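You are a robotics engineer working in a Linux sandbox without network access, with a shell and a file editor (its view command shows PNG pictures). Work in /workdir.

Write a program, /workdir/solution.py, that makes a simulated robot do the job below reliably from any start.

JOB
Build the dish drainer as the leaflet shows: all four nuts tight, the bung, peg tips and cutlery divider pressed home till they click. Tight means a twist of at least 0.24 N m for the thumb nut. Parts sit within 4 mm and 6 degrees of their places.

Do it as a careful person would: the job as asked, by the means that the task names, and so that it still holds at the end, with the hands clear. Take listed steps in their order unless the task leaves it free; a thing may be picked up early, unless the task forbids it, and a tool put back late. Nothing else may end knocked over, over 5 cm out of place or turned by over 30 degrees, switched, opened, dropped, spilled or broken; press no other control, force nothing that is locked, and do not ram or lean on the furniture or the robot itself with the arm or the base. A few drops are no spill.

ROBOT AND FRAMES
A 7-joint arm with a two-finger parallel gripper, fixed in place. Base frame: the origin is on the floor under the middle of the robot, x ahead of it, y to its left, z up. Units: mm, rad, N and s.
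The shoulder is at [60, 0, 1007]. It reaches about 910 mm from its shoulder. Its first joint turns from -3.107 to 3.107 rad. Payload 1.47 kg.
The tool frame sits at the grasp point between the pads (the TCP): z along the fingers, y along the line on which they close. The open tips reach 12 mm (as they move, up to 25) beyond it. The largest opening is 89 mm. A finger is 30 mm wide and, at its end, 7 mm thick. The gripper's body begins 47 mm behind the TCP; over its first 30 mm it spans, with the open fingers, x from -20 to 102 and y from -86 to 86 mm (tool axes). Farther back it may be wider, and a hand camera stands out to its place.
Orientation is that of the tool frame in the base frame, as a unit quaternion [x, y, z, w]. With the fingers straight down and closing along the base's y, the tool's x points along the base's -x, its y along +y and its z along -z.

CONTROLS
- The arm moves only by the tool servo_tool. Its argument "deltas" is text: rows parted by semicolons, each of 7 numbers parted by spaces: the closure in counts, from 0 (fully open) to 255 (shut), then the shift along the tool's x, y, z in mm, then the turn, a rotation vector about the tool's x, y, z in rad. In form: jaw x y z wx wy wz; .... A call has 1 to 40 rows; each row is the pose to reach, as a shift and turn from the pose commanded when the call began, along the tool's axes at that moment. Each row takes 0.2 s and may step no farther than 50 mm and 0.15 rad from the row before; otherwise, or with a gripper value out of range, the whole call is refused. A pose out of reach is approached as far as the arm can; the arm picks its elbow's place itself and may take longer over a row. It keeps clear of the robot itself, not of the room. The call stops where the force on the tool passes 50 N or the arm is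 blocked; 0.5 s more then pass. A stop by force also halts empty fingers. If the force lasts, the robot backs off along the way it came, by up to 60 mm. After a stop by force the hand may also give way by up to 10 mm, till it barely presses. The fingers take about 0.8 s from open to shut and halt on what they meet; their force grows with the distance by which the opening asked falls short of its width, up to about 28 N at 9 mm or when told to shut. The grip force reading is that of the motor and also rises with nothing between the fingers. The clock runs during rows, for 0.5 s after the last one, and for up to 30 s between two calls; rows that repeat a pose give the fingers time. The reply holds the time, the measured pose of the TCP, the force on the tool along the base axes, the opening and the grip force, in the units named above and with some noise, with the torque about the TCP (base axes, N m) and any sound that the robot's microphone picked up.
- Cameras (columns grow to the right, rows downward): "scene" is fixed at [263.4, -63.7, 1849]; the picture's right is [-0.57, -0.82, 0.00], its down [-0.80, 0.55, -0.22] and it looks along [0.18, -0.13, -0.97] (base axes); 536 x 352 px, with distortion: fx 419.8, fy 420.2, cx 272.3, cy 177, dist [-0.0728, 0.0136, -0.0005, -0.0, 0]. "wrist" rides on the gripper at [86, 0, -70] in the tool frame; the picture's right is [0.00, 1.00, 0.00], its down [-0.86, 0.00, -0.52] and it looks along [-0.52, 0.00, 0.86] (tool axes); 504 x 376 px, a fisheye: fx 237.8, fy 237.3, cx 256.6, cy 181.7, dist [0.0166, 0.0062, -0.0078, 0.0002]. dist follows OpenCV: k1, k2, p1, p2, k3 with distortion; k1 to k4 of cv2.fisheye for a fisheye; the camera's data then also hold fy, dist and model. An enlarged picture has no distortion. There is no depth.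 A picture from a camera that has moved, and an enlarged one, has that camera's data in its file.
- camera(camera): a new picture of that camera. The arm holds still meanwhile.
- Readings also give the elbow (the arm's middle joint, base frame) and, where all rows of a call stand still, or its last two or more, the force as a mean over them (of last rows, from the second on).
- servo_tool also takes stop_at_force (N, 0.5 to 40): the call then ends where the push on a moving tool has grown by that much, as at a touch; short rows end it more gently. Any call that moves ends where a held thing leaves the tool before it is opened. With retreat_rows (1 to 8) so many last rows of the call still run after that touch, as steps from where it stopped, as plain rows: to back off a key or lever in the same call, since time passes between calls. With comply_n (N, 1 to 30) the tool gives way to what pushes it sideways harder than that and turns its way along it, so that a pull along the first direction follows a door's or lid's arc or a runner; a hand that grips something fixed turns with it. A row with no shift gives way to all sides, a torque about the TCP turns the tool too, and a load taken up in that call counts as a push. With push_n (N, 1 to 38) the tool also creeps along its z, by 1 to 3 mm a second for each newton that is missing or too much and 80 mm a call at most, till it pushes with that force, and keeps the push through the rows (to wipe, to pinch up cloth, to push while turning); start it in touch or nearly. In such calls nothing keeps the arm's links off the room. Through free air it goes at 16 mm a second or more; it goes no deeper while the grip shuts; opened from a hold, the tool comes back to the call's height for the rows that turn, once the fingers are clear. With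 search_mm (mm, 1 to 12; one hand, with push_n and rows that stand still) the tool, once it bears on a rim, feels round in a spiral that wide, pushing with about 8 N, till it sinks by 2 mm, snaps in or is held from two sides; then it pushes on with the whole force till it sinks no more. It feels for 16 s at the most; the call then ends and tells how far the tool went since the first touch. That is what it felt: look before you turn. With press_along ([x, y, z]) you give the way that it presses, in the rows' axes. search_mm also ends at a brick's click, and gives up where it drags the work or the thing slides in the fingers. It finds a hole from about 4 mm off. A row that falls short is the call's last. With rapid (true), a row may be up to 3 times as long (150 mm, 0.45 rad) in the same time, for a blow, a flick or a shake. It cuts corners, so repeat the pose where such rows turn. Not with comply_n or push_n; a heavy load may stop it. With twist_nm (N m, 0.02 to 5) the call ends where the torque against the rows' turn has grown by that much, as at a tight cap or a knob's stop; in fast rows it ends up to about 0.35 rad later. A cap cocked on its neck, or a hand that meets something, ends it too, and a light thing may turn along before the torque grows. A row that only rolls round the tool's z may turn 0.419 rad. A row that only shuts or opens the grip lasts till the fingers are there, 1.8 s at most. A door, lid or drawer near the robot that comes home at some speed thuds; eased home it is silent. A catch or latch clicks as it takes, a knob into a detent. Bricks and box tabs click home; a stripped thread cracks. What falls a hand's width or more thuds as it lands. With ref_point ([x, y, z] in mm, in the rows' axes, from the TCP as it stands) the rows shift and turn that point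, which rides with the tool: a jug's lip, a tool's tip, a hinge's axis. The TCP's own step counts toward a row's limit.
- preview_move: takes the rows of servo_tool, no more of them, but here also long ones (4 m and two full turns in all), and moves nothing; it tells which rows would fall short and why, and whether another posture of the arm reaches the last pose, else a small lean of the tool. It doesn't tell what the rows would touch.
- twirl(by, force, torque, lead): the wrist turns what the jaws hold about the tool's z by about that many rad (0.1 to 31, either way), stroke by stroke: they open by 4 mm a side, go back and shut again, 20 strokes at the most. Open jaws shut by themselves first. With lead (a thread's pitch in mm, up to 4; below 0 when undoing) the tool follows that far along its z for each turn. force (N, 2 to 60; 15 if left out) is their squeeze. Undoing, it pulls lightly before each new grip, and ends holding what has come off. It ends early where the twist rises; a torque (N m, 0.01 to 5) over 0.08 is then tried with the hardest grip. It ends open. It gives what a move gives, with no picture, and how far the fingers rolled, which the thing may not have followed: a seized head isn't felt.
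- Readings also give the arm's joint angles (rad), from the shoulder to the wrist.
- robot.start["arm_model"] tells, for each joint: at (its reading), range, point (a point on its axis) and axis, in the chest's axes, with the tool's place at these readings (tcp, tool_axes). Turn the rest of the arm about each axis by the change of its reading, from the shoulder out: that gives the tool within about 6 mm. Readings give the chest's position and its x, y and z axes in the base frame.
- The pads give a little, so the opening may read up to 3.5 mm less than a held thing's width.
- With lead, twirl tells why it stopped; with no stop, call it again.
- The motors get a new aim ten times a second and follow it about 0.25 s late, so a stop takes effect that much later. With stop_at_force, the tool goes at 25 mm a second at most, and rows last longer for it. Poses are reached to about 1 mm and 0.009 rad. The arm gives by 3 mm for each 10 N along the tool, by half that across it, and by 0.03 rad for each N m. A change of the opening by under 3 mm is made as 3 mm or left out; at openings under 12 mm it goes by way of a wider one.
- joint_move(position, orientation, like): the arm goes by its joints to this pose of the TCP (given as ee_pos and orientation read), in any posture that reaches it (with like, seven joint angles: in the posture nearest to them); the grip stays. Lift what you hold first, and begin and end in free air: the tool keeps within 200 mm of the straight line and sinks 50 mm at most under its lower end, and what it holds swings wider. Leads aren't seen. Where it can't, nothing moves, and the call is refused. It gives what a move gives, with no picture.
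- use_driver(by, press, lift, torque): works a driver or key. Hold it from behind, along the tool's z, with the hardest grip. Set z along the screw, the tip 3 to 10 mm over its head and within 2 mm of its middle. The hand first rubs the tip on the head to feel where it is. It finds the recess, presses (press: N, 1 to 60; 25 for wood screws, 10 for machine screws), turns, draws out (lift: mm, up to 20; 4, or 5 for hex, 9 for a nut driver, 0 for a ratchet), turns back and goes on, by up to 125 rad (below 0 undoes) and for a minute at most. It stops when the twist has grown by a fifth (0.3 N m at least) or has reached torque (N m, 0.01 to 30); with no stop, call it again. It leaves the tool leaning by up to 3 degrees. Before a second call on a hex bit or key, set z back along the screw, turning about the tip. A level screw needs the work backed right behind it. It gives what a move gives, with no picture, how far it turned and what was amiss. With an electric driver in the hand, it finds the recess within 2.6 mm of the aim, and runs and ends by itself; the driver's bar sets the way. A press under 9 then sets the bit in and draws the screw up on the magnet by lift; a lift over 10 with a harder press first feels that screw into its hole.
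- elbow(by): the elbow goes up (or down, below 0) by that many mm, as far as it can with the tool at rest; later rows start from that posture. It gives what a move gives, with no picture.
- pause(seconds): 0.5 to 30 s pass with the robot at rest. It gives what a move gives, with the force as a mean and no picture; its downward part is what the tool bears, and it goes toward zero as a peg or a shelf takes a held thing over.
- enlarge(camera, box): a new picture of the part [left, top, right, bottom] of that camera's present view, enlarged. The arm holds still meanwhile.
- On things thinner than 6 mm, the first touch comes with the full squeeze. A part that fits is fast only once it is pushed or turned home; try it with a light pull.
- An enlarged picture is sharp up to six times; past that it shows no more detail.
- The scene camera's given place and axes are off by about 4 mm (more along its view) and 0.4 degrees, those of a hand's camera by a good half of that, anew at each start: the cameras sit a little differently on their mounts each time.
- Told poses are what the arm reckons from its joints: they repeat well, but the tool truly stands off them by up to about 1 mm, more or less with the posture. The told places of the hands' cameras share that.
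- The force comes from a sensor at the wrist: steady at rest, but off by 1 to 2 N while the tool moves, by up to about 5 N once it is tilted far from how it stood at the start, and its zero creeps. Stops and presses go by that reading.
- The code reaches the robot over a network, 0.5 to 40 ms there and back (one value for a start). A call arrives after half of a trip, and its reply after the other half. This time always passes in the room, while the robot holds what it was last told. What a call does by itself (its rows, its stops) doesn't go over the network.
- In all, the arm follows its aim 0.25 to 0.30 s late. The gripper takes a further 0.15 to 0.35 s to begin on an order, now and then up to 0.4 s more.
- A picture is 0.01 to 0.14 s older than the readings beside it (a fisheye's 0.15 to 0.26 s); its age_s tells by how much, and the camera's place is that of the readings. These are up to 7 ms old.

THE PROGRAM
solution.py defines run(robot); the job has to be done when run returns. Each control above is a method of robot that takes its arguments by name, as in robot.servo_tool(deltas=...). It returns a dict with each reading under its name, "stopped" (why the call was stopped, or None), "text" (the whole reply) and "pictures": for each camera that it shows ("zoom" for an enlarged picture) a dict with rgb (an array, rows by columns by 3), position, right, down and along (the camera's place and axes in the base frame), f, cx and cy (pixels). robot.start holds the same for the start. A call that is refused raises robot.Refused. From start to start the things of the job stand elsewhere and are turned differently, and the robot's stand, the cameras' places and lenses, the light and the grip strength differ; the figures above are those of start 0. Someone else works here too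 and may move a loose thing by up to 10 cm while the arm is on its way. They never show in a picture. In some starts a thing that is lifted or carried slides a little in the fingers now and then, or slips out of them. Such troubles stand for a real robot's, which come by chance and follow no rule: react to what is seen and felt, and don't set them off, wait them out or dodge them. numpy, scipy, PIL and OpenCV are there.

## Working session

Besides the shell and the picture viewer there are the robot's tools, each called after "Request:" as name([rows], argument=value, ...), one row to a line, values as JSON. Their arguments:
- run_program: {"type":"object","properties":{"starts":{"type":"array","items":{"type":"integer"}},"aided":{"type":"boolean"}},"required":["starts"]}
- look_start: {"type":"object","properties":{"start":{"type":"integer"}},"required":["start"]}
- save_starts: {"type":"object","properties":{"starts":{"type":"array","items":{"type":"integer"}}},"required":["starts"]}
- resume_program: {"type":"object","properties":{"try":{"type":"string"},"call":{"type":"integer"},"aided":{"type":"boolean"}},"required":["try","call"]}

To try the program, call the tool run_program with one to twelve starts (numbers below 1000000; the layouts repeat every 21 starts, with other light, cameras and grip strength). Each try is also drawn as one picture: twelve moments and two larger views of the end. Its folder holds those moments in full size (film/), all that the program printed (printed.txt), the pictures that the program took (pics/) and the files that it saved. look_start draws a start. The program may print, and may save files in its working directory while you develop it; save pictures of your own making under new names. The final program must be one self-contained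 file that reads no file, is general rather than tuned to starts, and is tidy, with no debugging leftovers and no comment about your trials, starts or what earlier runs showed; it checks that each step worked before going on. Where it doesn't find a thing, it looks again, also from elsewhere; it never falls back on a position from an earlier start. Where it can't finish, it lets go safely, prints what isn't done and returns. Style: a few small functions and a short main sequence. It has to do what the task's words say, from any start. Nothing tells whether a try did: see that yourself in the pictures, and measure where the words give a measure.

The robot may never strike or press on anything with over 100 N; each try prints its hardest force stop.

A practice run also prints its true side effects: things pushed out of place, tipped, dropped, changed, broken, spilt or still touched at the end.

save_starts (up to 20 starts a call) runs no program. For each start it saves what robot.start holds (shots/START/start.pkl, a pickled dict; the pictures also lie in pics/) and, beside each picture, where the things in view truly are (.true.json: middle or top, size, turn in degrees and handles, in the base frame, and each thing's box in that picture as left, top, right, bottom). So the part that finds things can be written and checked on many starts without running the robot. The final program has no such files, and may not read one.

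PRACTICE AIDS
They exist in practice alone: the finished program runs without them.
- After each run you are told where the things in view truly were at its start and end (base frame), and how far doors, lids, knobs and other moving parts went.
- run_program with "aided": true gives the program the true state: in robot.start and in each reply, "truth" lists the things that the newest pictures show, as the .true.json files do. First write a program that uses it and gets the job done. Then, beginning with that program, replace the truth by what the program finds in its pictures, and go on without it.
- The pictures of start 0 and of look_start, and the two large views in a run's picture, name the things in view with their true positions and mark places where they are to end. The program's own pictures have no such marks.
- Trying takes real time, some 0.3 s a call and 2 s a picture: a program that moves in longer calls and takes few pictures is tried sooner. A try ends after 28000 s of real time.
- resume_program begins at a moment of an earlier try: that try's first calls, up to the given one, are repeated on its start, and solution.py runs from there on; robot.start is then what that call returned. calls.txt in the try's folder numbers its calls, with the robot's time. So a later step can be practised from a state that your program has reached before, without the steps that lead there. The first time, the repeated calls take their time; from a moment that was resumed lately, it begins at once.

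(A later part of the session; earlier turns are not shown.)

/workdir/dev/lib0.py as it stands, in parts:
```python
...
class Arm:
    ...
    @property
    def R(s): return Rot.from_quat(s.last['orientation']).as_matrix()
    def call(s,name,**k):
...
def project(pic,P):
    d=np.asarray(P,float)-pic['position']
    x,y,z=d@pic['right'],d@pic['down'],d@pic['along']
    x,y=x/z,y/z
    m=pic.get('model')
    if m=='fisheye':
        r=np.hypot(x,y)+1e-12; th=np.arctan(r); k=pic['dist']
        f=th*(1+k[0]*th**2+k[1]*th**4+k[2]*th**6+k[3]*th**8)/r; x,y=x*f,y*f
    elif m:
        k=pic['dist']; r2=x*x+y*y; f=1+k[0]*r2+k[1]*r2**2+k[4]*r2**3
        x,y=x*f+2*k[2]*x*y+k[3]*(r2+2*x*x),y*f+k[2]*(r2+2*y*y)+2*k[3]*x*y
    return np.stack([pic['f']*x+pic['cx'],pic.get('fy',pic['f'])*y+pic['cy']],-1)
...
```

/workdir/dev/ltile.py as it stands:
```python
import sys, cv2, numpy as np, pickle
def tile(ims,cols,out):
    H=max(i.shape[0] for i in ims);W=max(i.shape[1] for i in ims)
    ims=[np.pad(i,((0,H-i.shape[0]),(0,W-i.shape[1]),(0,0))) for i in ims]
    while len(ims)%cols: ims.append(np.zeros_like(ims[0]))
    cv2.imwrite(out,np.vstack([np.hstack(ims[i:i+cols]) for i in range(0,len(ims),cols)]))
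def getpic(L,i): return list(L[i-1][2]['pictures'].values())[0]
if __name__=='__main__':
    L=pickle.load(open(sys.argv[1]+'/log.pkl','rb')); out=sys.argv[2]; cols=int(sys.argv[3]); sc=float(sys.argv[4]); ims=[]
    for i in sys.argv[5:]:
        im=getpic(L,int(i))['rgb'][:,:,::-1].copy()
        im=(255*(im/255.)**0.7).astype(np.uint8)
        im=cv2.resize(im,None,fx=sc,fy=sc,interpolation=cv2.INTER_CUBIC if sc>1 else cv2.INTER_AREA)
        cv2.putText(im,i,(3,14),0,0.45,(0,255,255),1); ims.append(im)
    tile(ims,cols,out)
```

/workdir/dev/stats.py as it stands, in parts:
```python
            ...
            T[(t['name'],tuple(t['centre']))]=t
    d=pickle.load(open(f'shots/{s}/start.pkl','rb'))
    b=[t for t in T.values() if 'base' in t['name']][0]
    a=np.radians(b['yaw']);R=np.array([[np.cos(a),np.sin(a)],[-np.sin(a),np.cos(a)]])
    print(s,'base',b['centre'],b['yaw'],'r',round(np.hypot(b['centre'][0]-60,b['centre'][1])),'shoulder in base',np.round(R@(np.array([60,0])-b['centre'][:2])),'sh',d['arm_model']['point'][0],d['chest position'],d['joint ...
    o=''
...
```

View /workdir/dev/t.png

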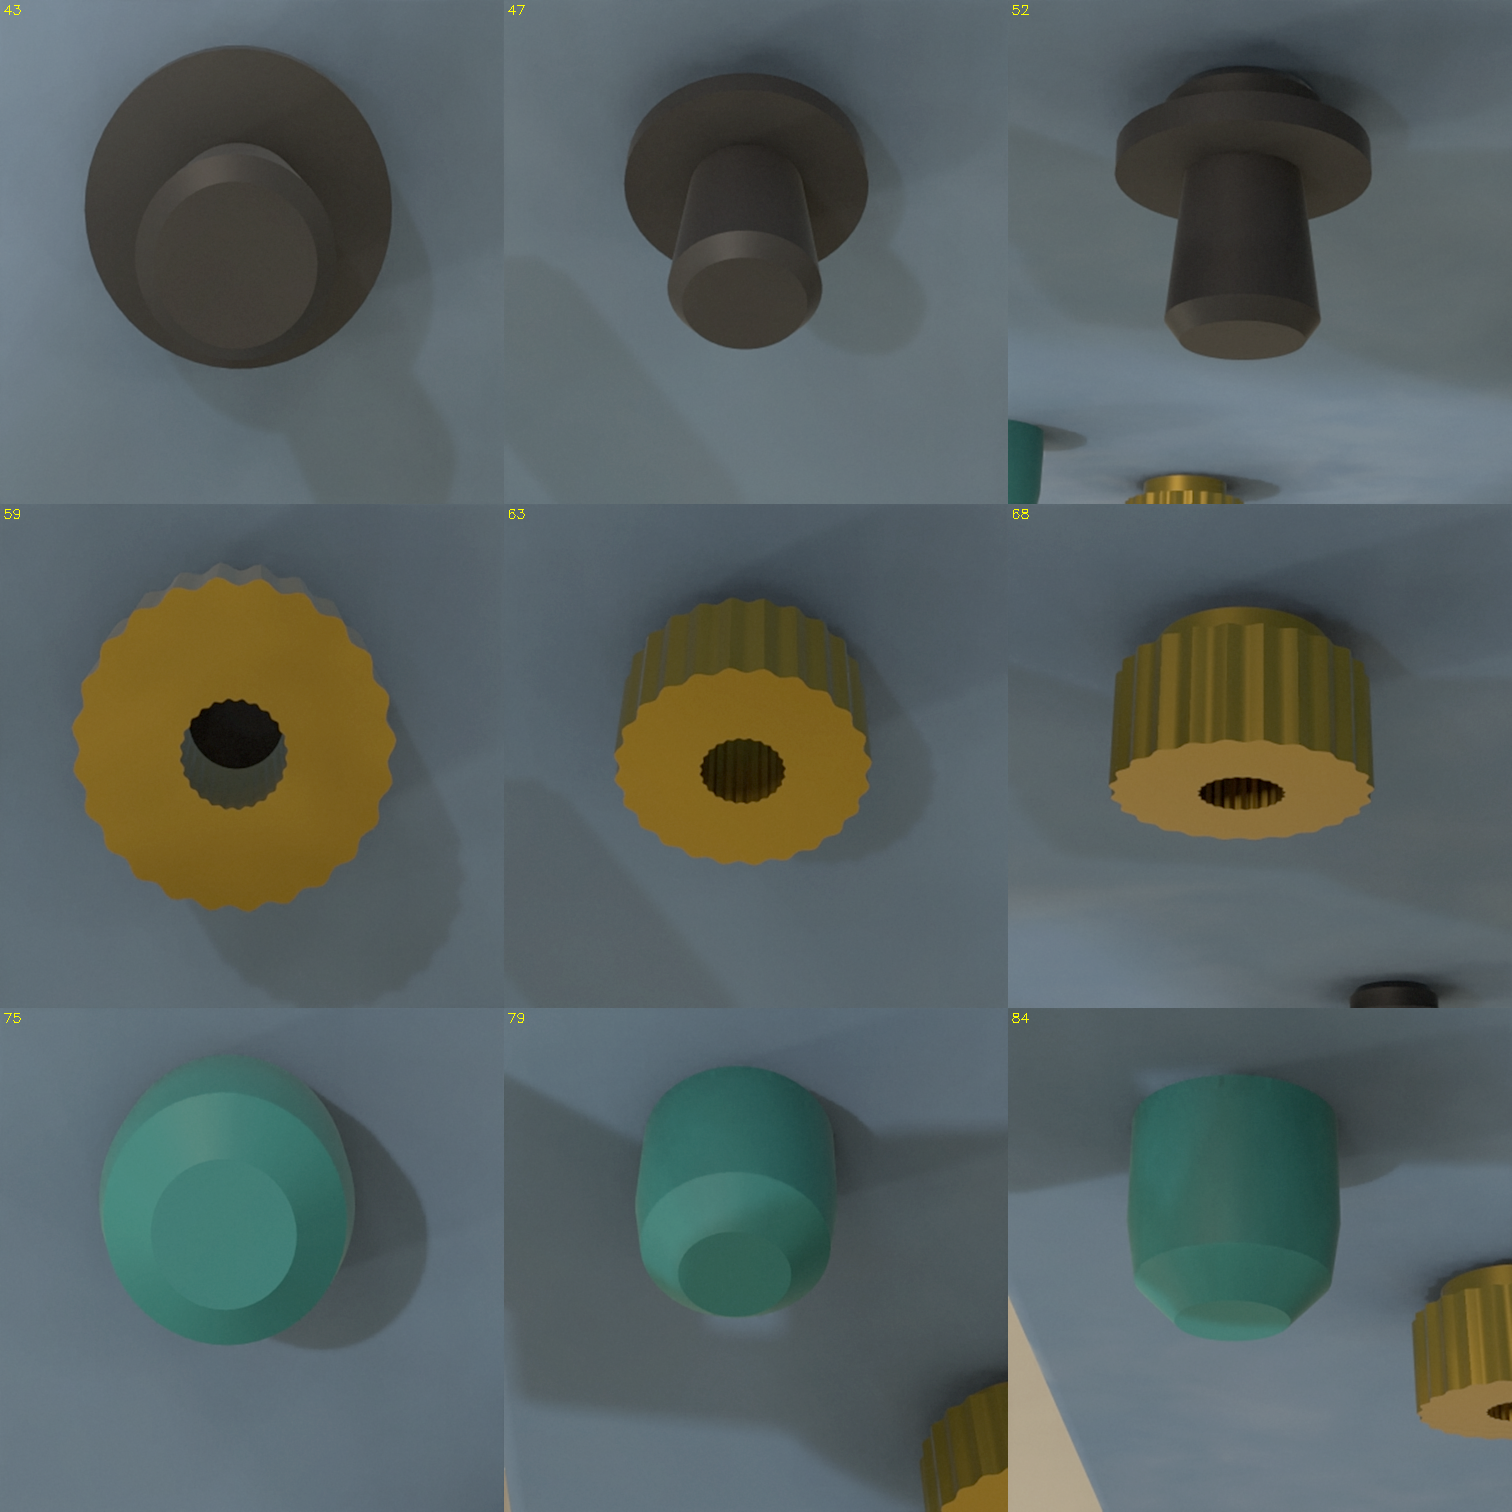

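View /workdir/dev/t2.png

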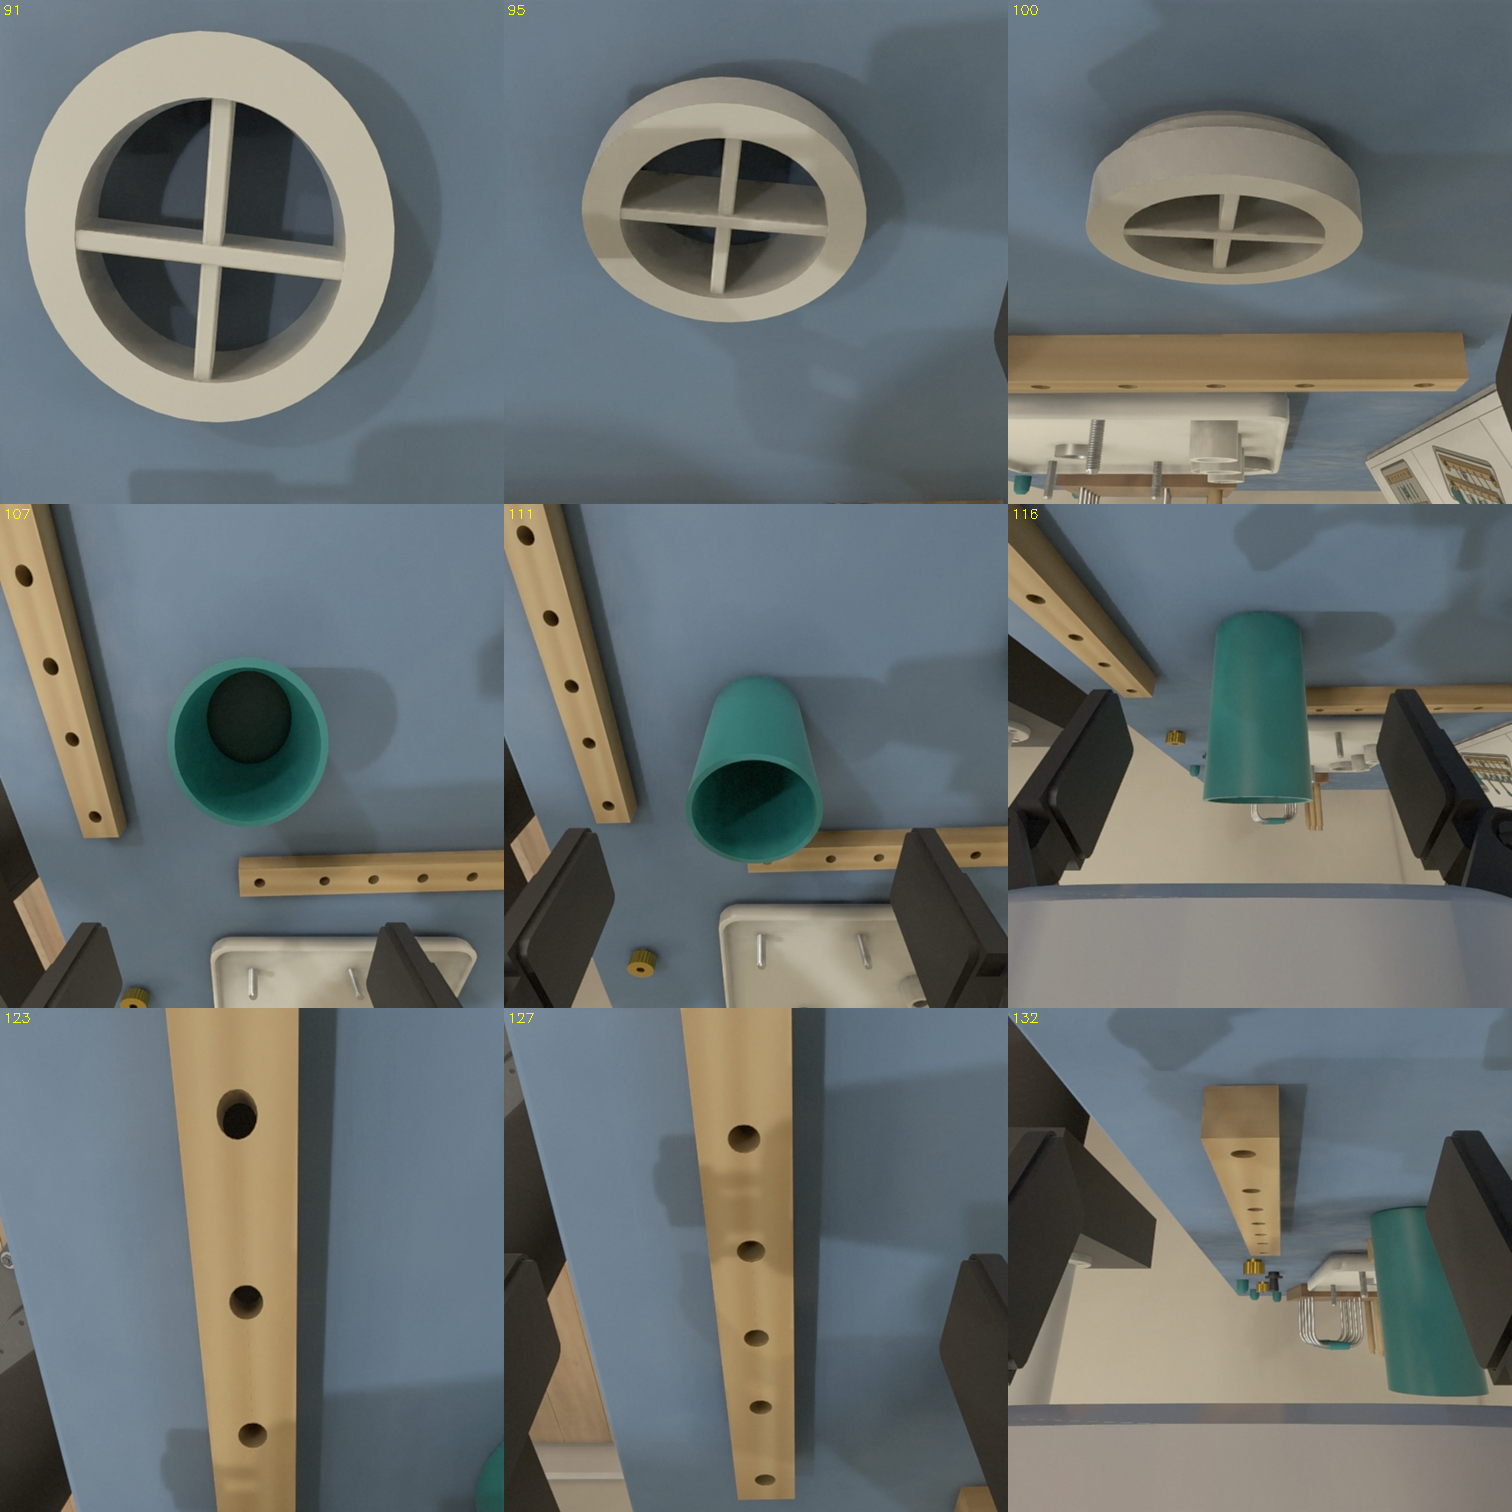

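View /workdir/dev/t3.png

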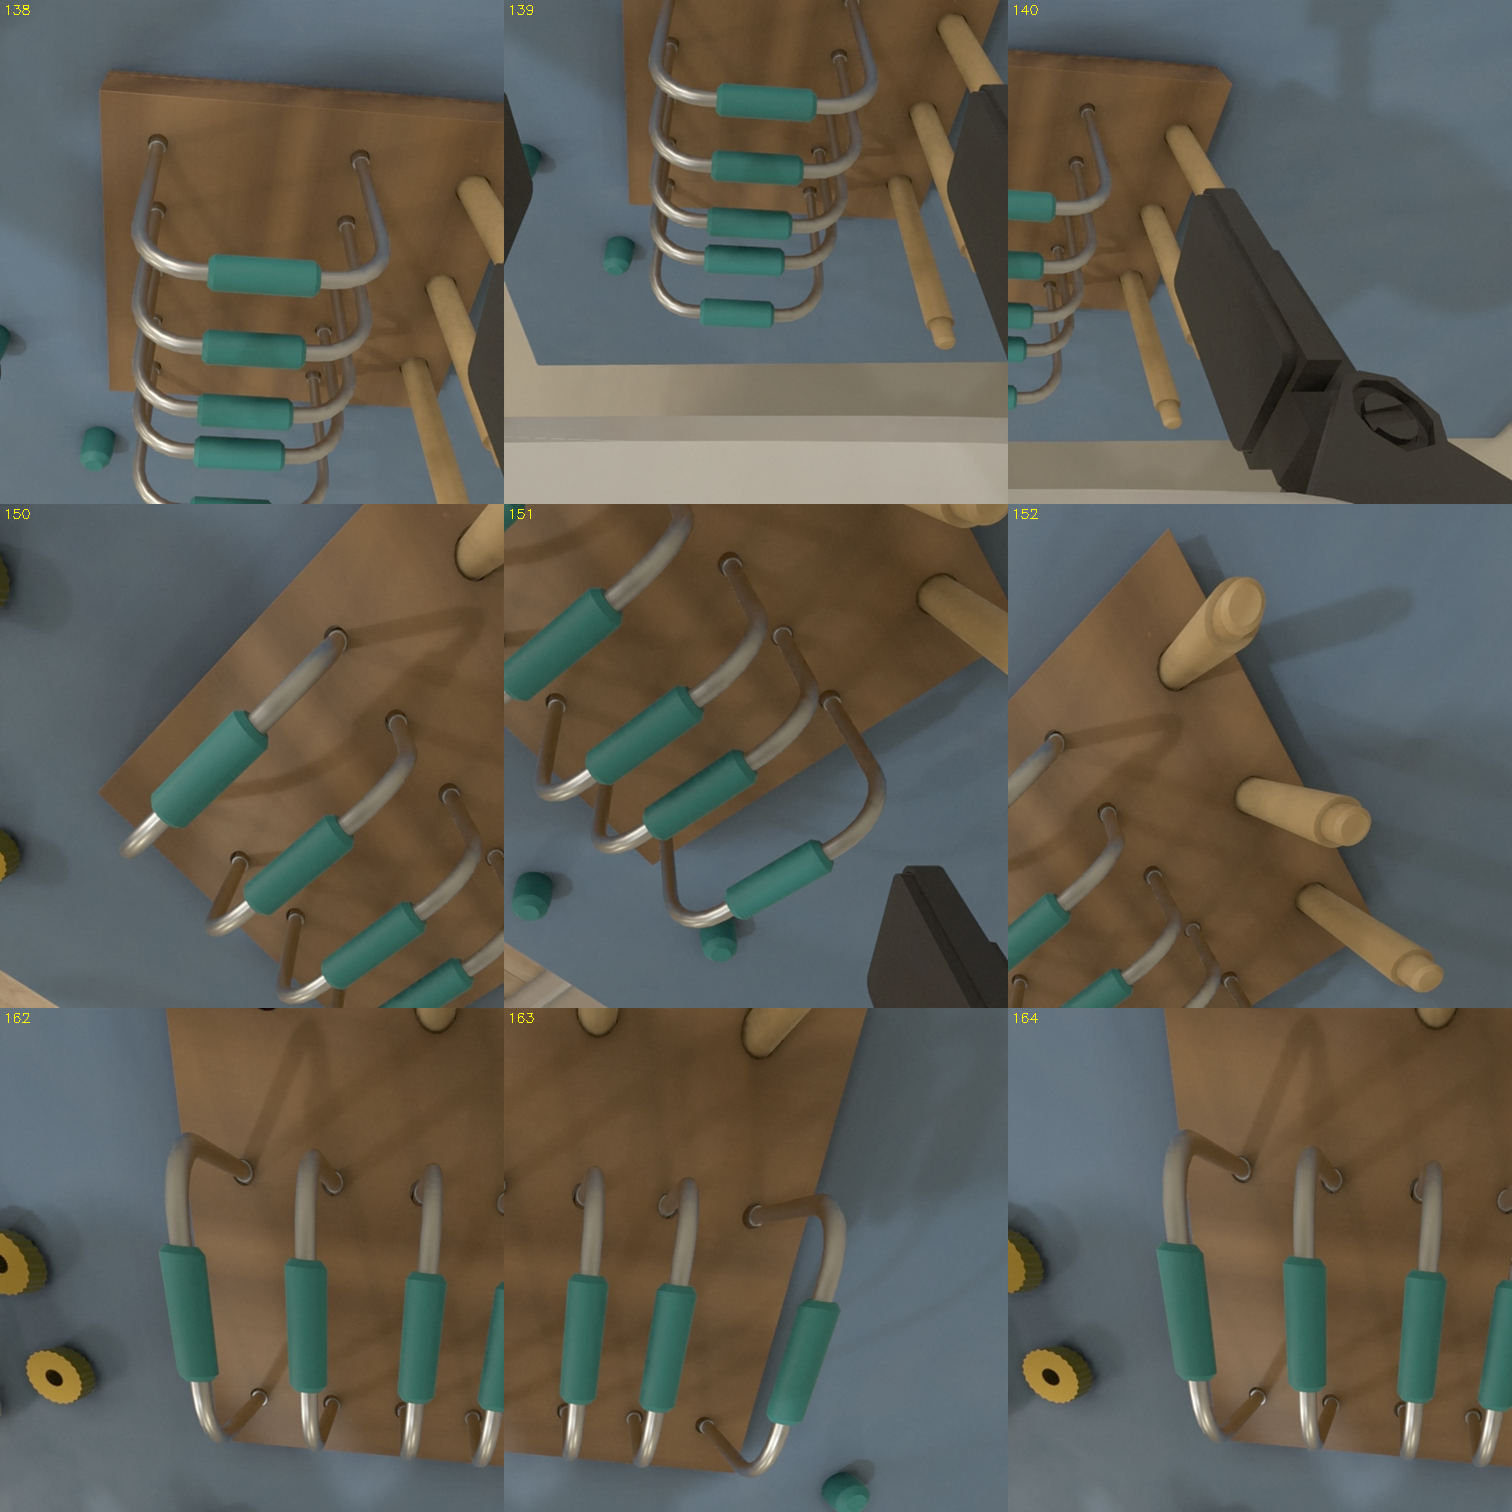

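```bash
cd /workdir; cat > dev/chk.py <<'E'
import pickle,numpy as np,sys
sys.path.insert(0,'dev')
from lib0 import *
from ltile import *
np.set_printoptions(precision=4,suppress=True,linewidth=160)
M=[]
for s in range(40):
    d=pickle.load(open(f'shots/{s}/start.pkl','rb')); w=d['pictures']['wrist']
    R=np.array(d['arm_model']['tool_axes']).T; Rq=Rot.from_quat(d['orientation']).as_matrix()
    M.append(np.r_[Rq.T@(w['position']-d['ee_pos']),Rq.T@w['along'],Rq.T@w['right'],w['cx'],w['cy'],w['fy']])
M=np.array(M);print(M.mean(0));print(M.std(0))
L=pickle.load(open('runs/007_start11/log.pkl','rb'))
M=[]
for i,(n,k,r) in enumerate(L):
    if n=='camera':
        w=r['pictures']['wrist'];d=L[i-1][2];Rq=Rot.from_quat(d['orientation']).as_matrix()
        M.append(np.r_[Rq.T@(w['position']-d['ee_pos']),Rq.T@w['along'],Rq.T@w['right']])
M=np.array(M);print(M.mean(0));print(M.std(0))
# ortho views of base at height z
def ortho(pic,z,c,half,res):
    g=np.arange(-half,half,res); X,Y=np.meshgrid(g,-g)
    P=np.stack([c[0]+Y,c[1]-X,np.full_like(X,z)],-1)
    uv=project(pic,P).astype(np.float32)
    return cv2.remap(pic['rgb'],uv[...,0],uv[...,1],cv2.INTER_LINEAR)
acc=[]
for i0 in [4,11,18,25,32]:
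    o=np.max([ortho(getpic(L,i0+j),746,[499,-117],175,0.25) for j in range(1,5)],0); acc.append(o)
im=np.median(acc,0).astype(np.uint8)[200:-200,:,::-1].copy()
for t in range(-160,161,20):
    cv2.line(im,(700+4*t,0),(700+4*t,12),(0,255,255));cv2.putText(im,str(t),(690+4*t,26),0,.4,(0,255,255))
    cv2.line(im,(0,500-4*t),(12,500-4*t),(0,255,255));cv2.putText(im,str(t),(14,504-4*t),0,.4,(0,255,255))
cv2.imwrite('dev/t.png',im)
E
python3 dev/chk.py
```

```text
[ 85.6871  -0.0988 -69.3754  -0.5171  -0.0002   0.8559  -0.       1.       0.0002 256.6    181.7    237.3   ]
[0.742  0.7129 0.2232 0.0008 0.001  0.0005 0.0011 0.     0.0008 0.     0.     0.    ]
[ 86.3338   0.5558 -69.4767  -0.517   -0.0004   0.856   -0.0005   1.       0.0001]
[0.3321 0.6105 0.2429 0.0007 0.0007 0.0004 0.0009 0.     0.0006]
```

View /workdir/dev/t.png

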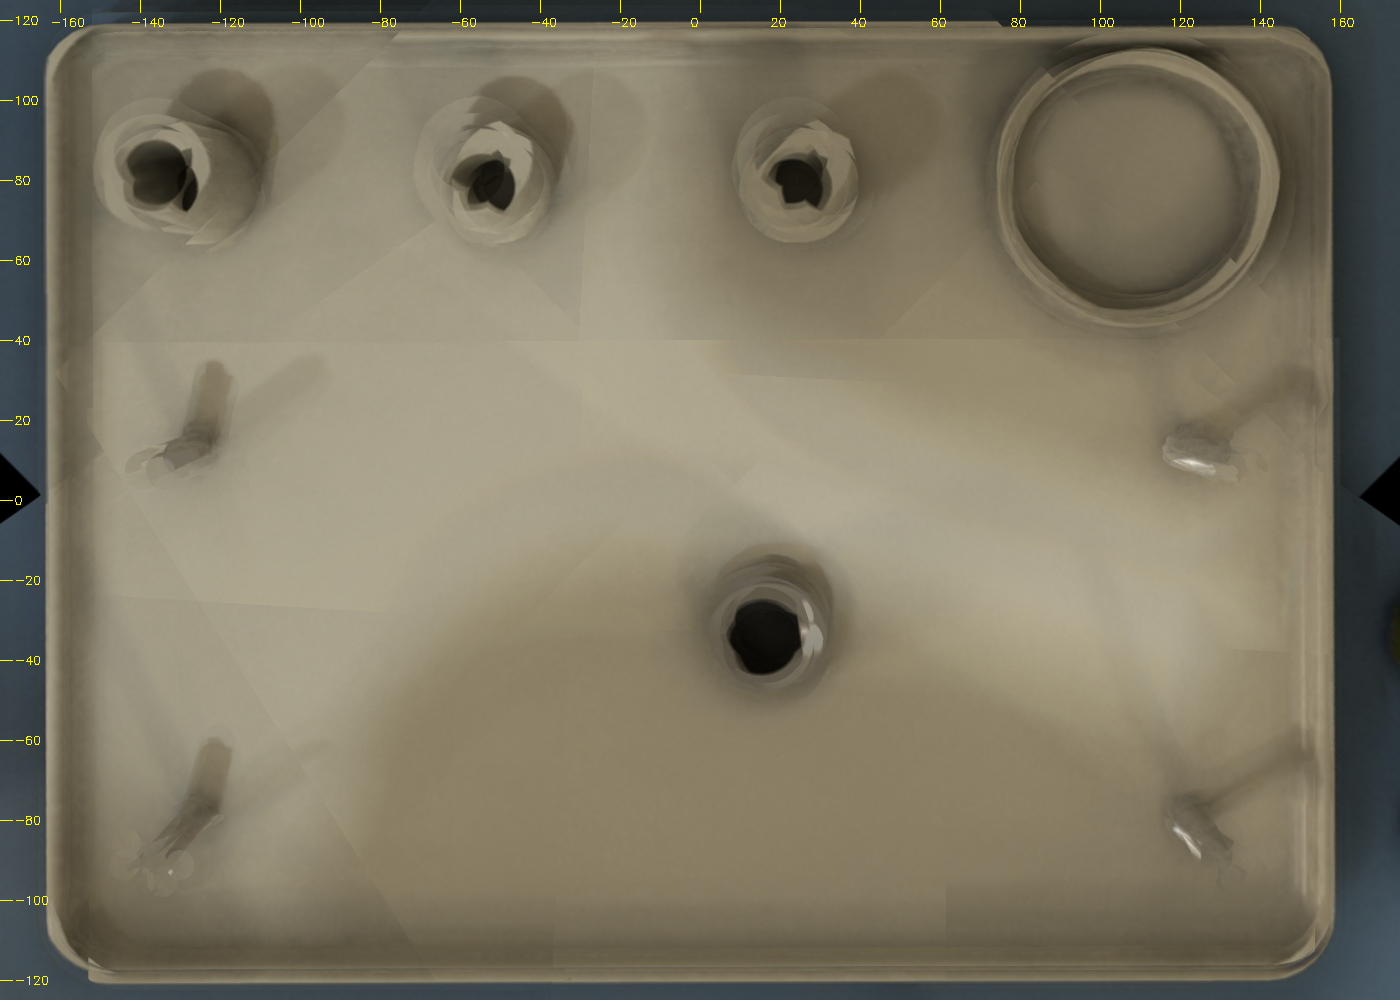

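```bash
cd /workdir; cat > dev/chk2.py <<'E'
import pickle,numpy as np,sys
sys.path.insert(0,'dev')
from lib0 import *
np.set_printoptions(precision=2,suppress=True,linewidth=160)
L=pickle.load(open('runs/007_start11/log.pkl','rb'))
d0=pickle.load(open('shots/11/start.pkl','rb')); am=d0['arm_model']
def fk(q,am):
    R=np.eye(3);t=np.zeros(3)
    for i in range(7):
        Ri=Rot.from_rotvec(np.array(am['axis'][i])*(q[i]-am['at'][i])).as_matrix(); p=np.array(am['point'][i])
        t=t+R@(p-Ri@p); R=R@Ri
    return t+R@am['tcp']+[0,0,1007],R@np.array(am['tool_axes']).T
a=0.5433
Mc=np.array([[0,1,0],[-np.cos(a),0,-np.sin(a)],[-np.sin(a),0,np.cos(a)]]) # rows cam axes in tool
for i,(n,k,r) in enumerate(L):
    if n=='camera':
        w=r['pictures']['wrist'];d=L[i-1][2]
        C=np.array([w['right'],w['down'],w['along']]); R=C.T@Mc
        Rq=Rot.from_quat(d['orientation']).as_matrix()
        print(i+1,np.array(d['ee_pos']),'world diff',w['position']-d['ee_pos']-R@[85.7,0,-69.4],'rot mrad',1e3*Rot.from_matrix(Rq.T@R).as_rotvec(),'fk',fk(d['joint angles'],am)[0]-d['ee_pos'])
for s in range(0,40,3):
    d=pickle.load(open(f'shots/{s}/start.pkl','rb')); w=d['pictures']['wrist']
    C=np.array([w['right'],w['down'],w['along']]); R=C.T@Mc
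    print(s,w['position']-d['ee_pos']-R@[85.7,0,-69.4], np.array(d['arm_model']['tcp'])+d['chest position']-d['ee_pos'])
E
python3 dev/chk2.py
```

```text
4 [499.6 -96.3 970.6] world diff [0.85 0.71 0.24] rot mrad [ 0.64 -1.47  0.31] fk [0.01 0.04 0.12]
11 [ 485.1 -103.   969.8] world diff [0.77 0.56 0.1 ] rot mrad [ 0.27 -0.3   0.56] fk [-0.33  0.28 -0.29]
18 [ 478.9 -116.7  969.8] world diff [ 0.52  0.49 -0.05] rot mrad [ 0.13 -0.29  1.41] fk [-0.06 -0.74 -0.22]
25 [ 485.  -131.1  970.6] world diff [ 1.    0.55 -0.22] rot mrad [-0.09 -0.04 -0.59] fk [-0.09  0.56 -0.47]
32 [ 498.8 -137.5  969.7] world diff [0.91 0.57 0.27] rot mrad [-0.45 -0.51  0.48] fk [-0.04  0.06  0.49]
42 [ 328.3 -245.3  790.9] world diff [ 1.    0.77 -0.15] rot mrad [-0.81 -0.37  0.71] fk [-0.01 -0.42  0.15]
46 [ 328.4 -174.8  790.5] world diff [ 0.7   0.59 -0.07] rot mrad [0.63 1.27 0.62] fk [-0.19  0.47 -0.3 ]
51 [ 328.3 -164.   784.7] world diff [ 0.75  0.87 -0.16] rot mrad [ 0.09 -0.59 -0.97] fk [0.25 0.08 0.1 ]
58 [ 302.3 -105.2  789.8] world diff [0.89 0.39 0.24] rot mrad [ 0.34  1.35 -0.73] fk [ 0.34 -0.49  0.4 ]
62 [303.3 -35.5 790.3] world diff [0.71 0.61 0.21] rot mrad [ 0.32 -1.11 -0.85] fk [-0.28 -0.   -0.09]
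67 [303.2 -24.  784.8] world diff [0.48 0.89 0.21] rot mrad [ 0.67 -0.79  2.18] fk [-0.38 -0.43  0.1 ]
74 [ 279.3 -382.8  790. ] world diff [0.86 0.45 0.17] rot mrad [-0.73 -0.75  0.9 ] fk [ 0.13 -0.49  0.45]
78 [ 279.7 -314.2  790.3] world diff [ 0.94  0.47 -0.17] rot mrad [-0.71 -0.39  1.07] fk [-0.1   0.75 -0.34]
83 [ 279.5 -304.   784.8] world diff [ 0.81  0.89 -0.12] rot mrad [-0.3  -0.69 -0.28] fk [0.16 0.24 0.1 ]
90 [595.1 195.  790.2] world diff [0.76 0.66 0.2 ] rot mrad [ 0.32 -0.62  1.39] fk [ 0.27 -0.69  0.44]
94 [595.9 265.1 790.2] world diff [0.85 0.65 0.12] rot mrad [ 0.46 -0.84  1.41] fk [ 0.54 -1.03  0.45]
99 [595.7 284.7 790.7] world diff [ 0.35  1.17 -0.42] rot mrad [ 0.77 -0.05  0.29] fk [-0.32  0.17 -0.43]
106 [415.5 151.2 889.9] world diff [0.69 0.57 0.07] rot mrad [ 0.07  0.91 -0.6 ] fk [0.23 0.43 0.41]
110 [416.2 221.3 890.2] world diff [ 1.06  0.49 -0.08] rot mrad [ 0.62 -0.17 -0.04] fk [ 0.11 -0.07  0.03]
115 [415.7 290.7 829.7] world diff [0.86 1.04 0.15] rot mrad [-0.36  1.07  0.29] fk [-0.2   0.13 -0.61]
122 [310.5 215.1 800.3] world diff [0.93 0.73 0.08] rot mrad [0.87 0.44 1.95] fk [ 0.75 -0.19  0.17]
126 [311.2 284.3 800.1] world diff [ 0.84  0.43 -0.1 ] rot mrad [0.9  0.3  1.86] fk [-0.03 -0.86 -0.53]
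131 [311.  433.7 785. ] world diff [ 1.12  1.04 -0.05] rot mrad [-0.42 -0.3   0.76] fk [-0.19 -0.01 -0.51]
137 [ 442.3 -365.1  929.8] world diff [ 0.99  0.56 -0.17] rot mrad [0.19 0.86 0.05] fk [0.27 0.01 0.36]
143 [ 445.2 -494.9  930.8] world diff [ 0.71  0.62 -0.35] rot mrad [-0.91  0.3   2.26] fk [-0.08 -0.23 -0.49]
149 [ 445.  -494.9  930. ] world diff [ 0.71  0.77 -0.22] rot mrad [1.07 1.19 0.45] fk [-0.21 -0.3   0.17]
155 [ 445.5 -494.9  929.3] world diff [ 0.81  0.49 -0.08] rot mrad [ 0.78  0.66 -0.39] fk [ 0.38  0.01 -0.03]
161 [ 384.6 -494.8  930. ] world diff [ 0.78  0.63 -0.25] rot mrad [-0.71 -0.62 -0.  ] fk [ 0.23 -0.2  -0.  ]
0 [ 0.43  1.08 -0.29] [ 0.   0.2 -0.2]
3 [0.63 0.67 0.33] [0.1 0.1 0.3]
6 [ 1.15 -0.48 -0.35] [ 0.2  0.  -0.2]
9 [-1.04 -0.36 -0.13] [0.  0.1 0. ]
12 [ 0.59 -0.85 -0.1 ] [ 0.1 -0.1  0.1]
15 [-0.63 -0.01 -0.  ] [ 0.1  0.1 -0.3]
18 [ 0.29  0.64 -0.04] [0.1 0.1 0. ]
21 [ 0.49 -0.51  0.32] [-0.2  0.3 -0.1]
24 [ 0.86 -0.69 -0.26] [-0.1  0.  -0.1]
27 [-0.37 -0.43  0.12] [-0.   0.1  0. ]
30 [-1.53 -0.14 -0.32] [-0.2 -0.2 -0.1]
33 [ 0.66 -1.07  0.19] [ 0.2 -0.2  0.2]
36 [-0.34  1.09 -0.1 ] [0.2 0.2 0. ]
39 [-0.89 -0.25  0.03] [0.  0.3 0. ]
```

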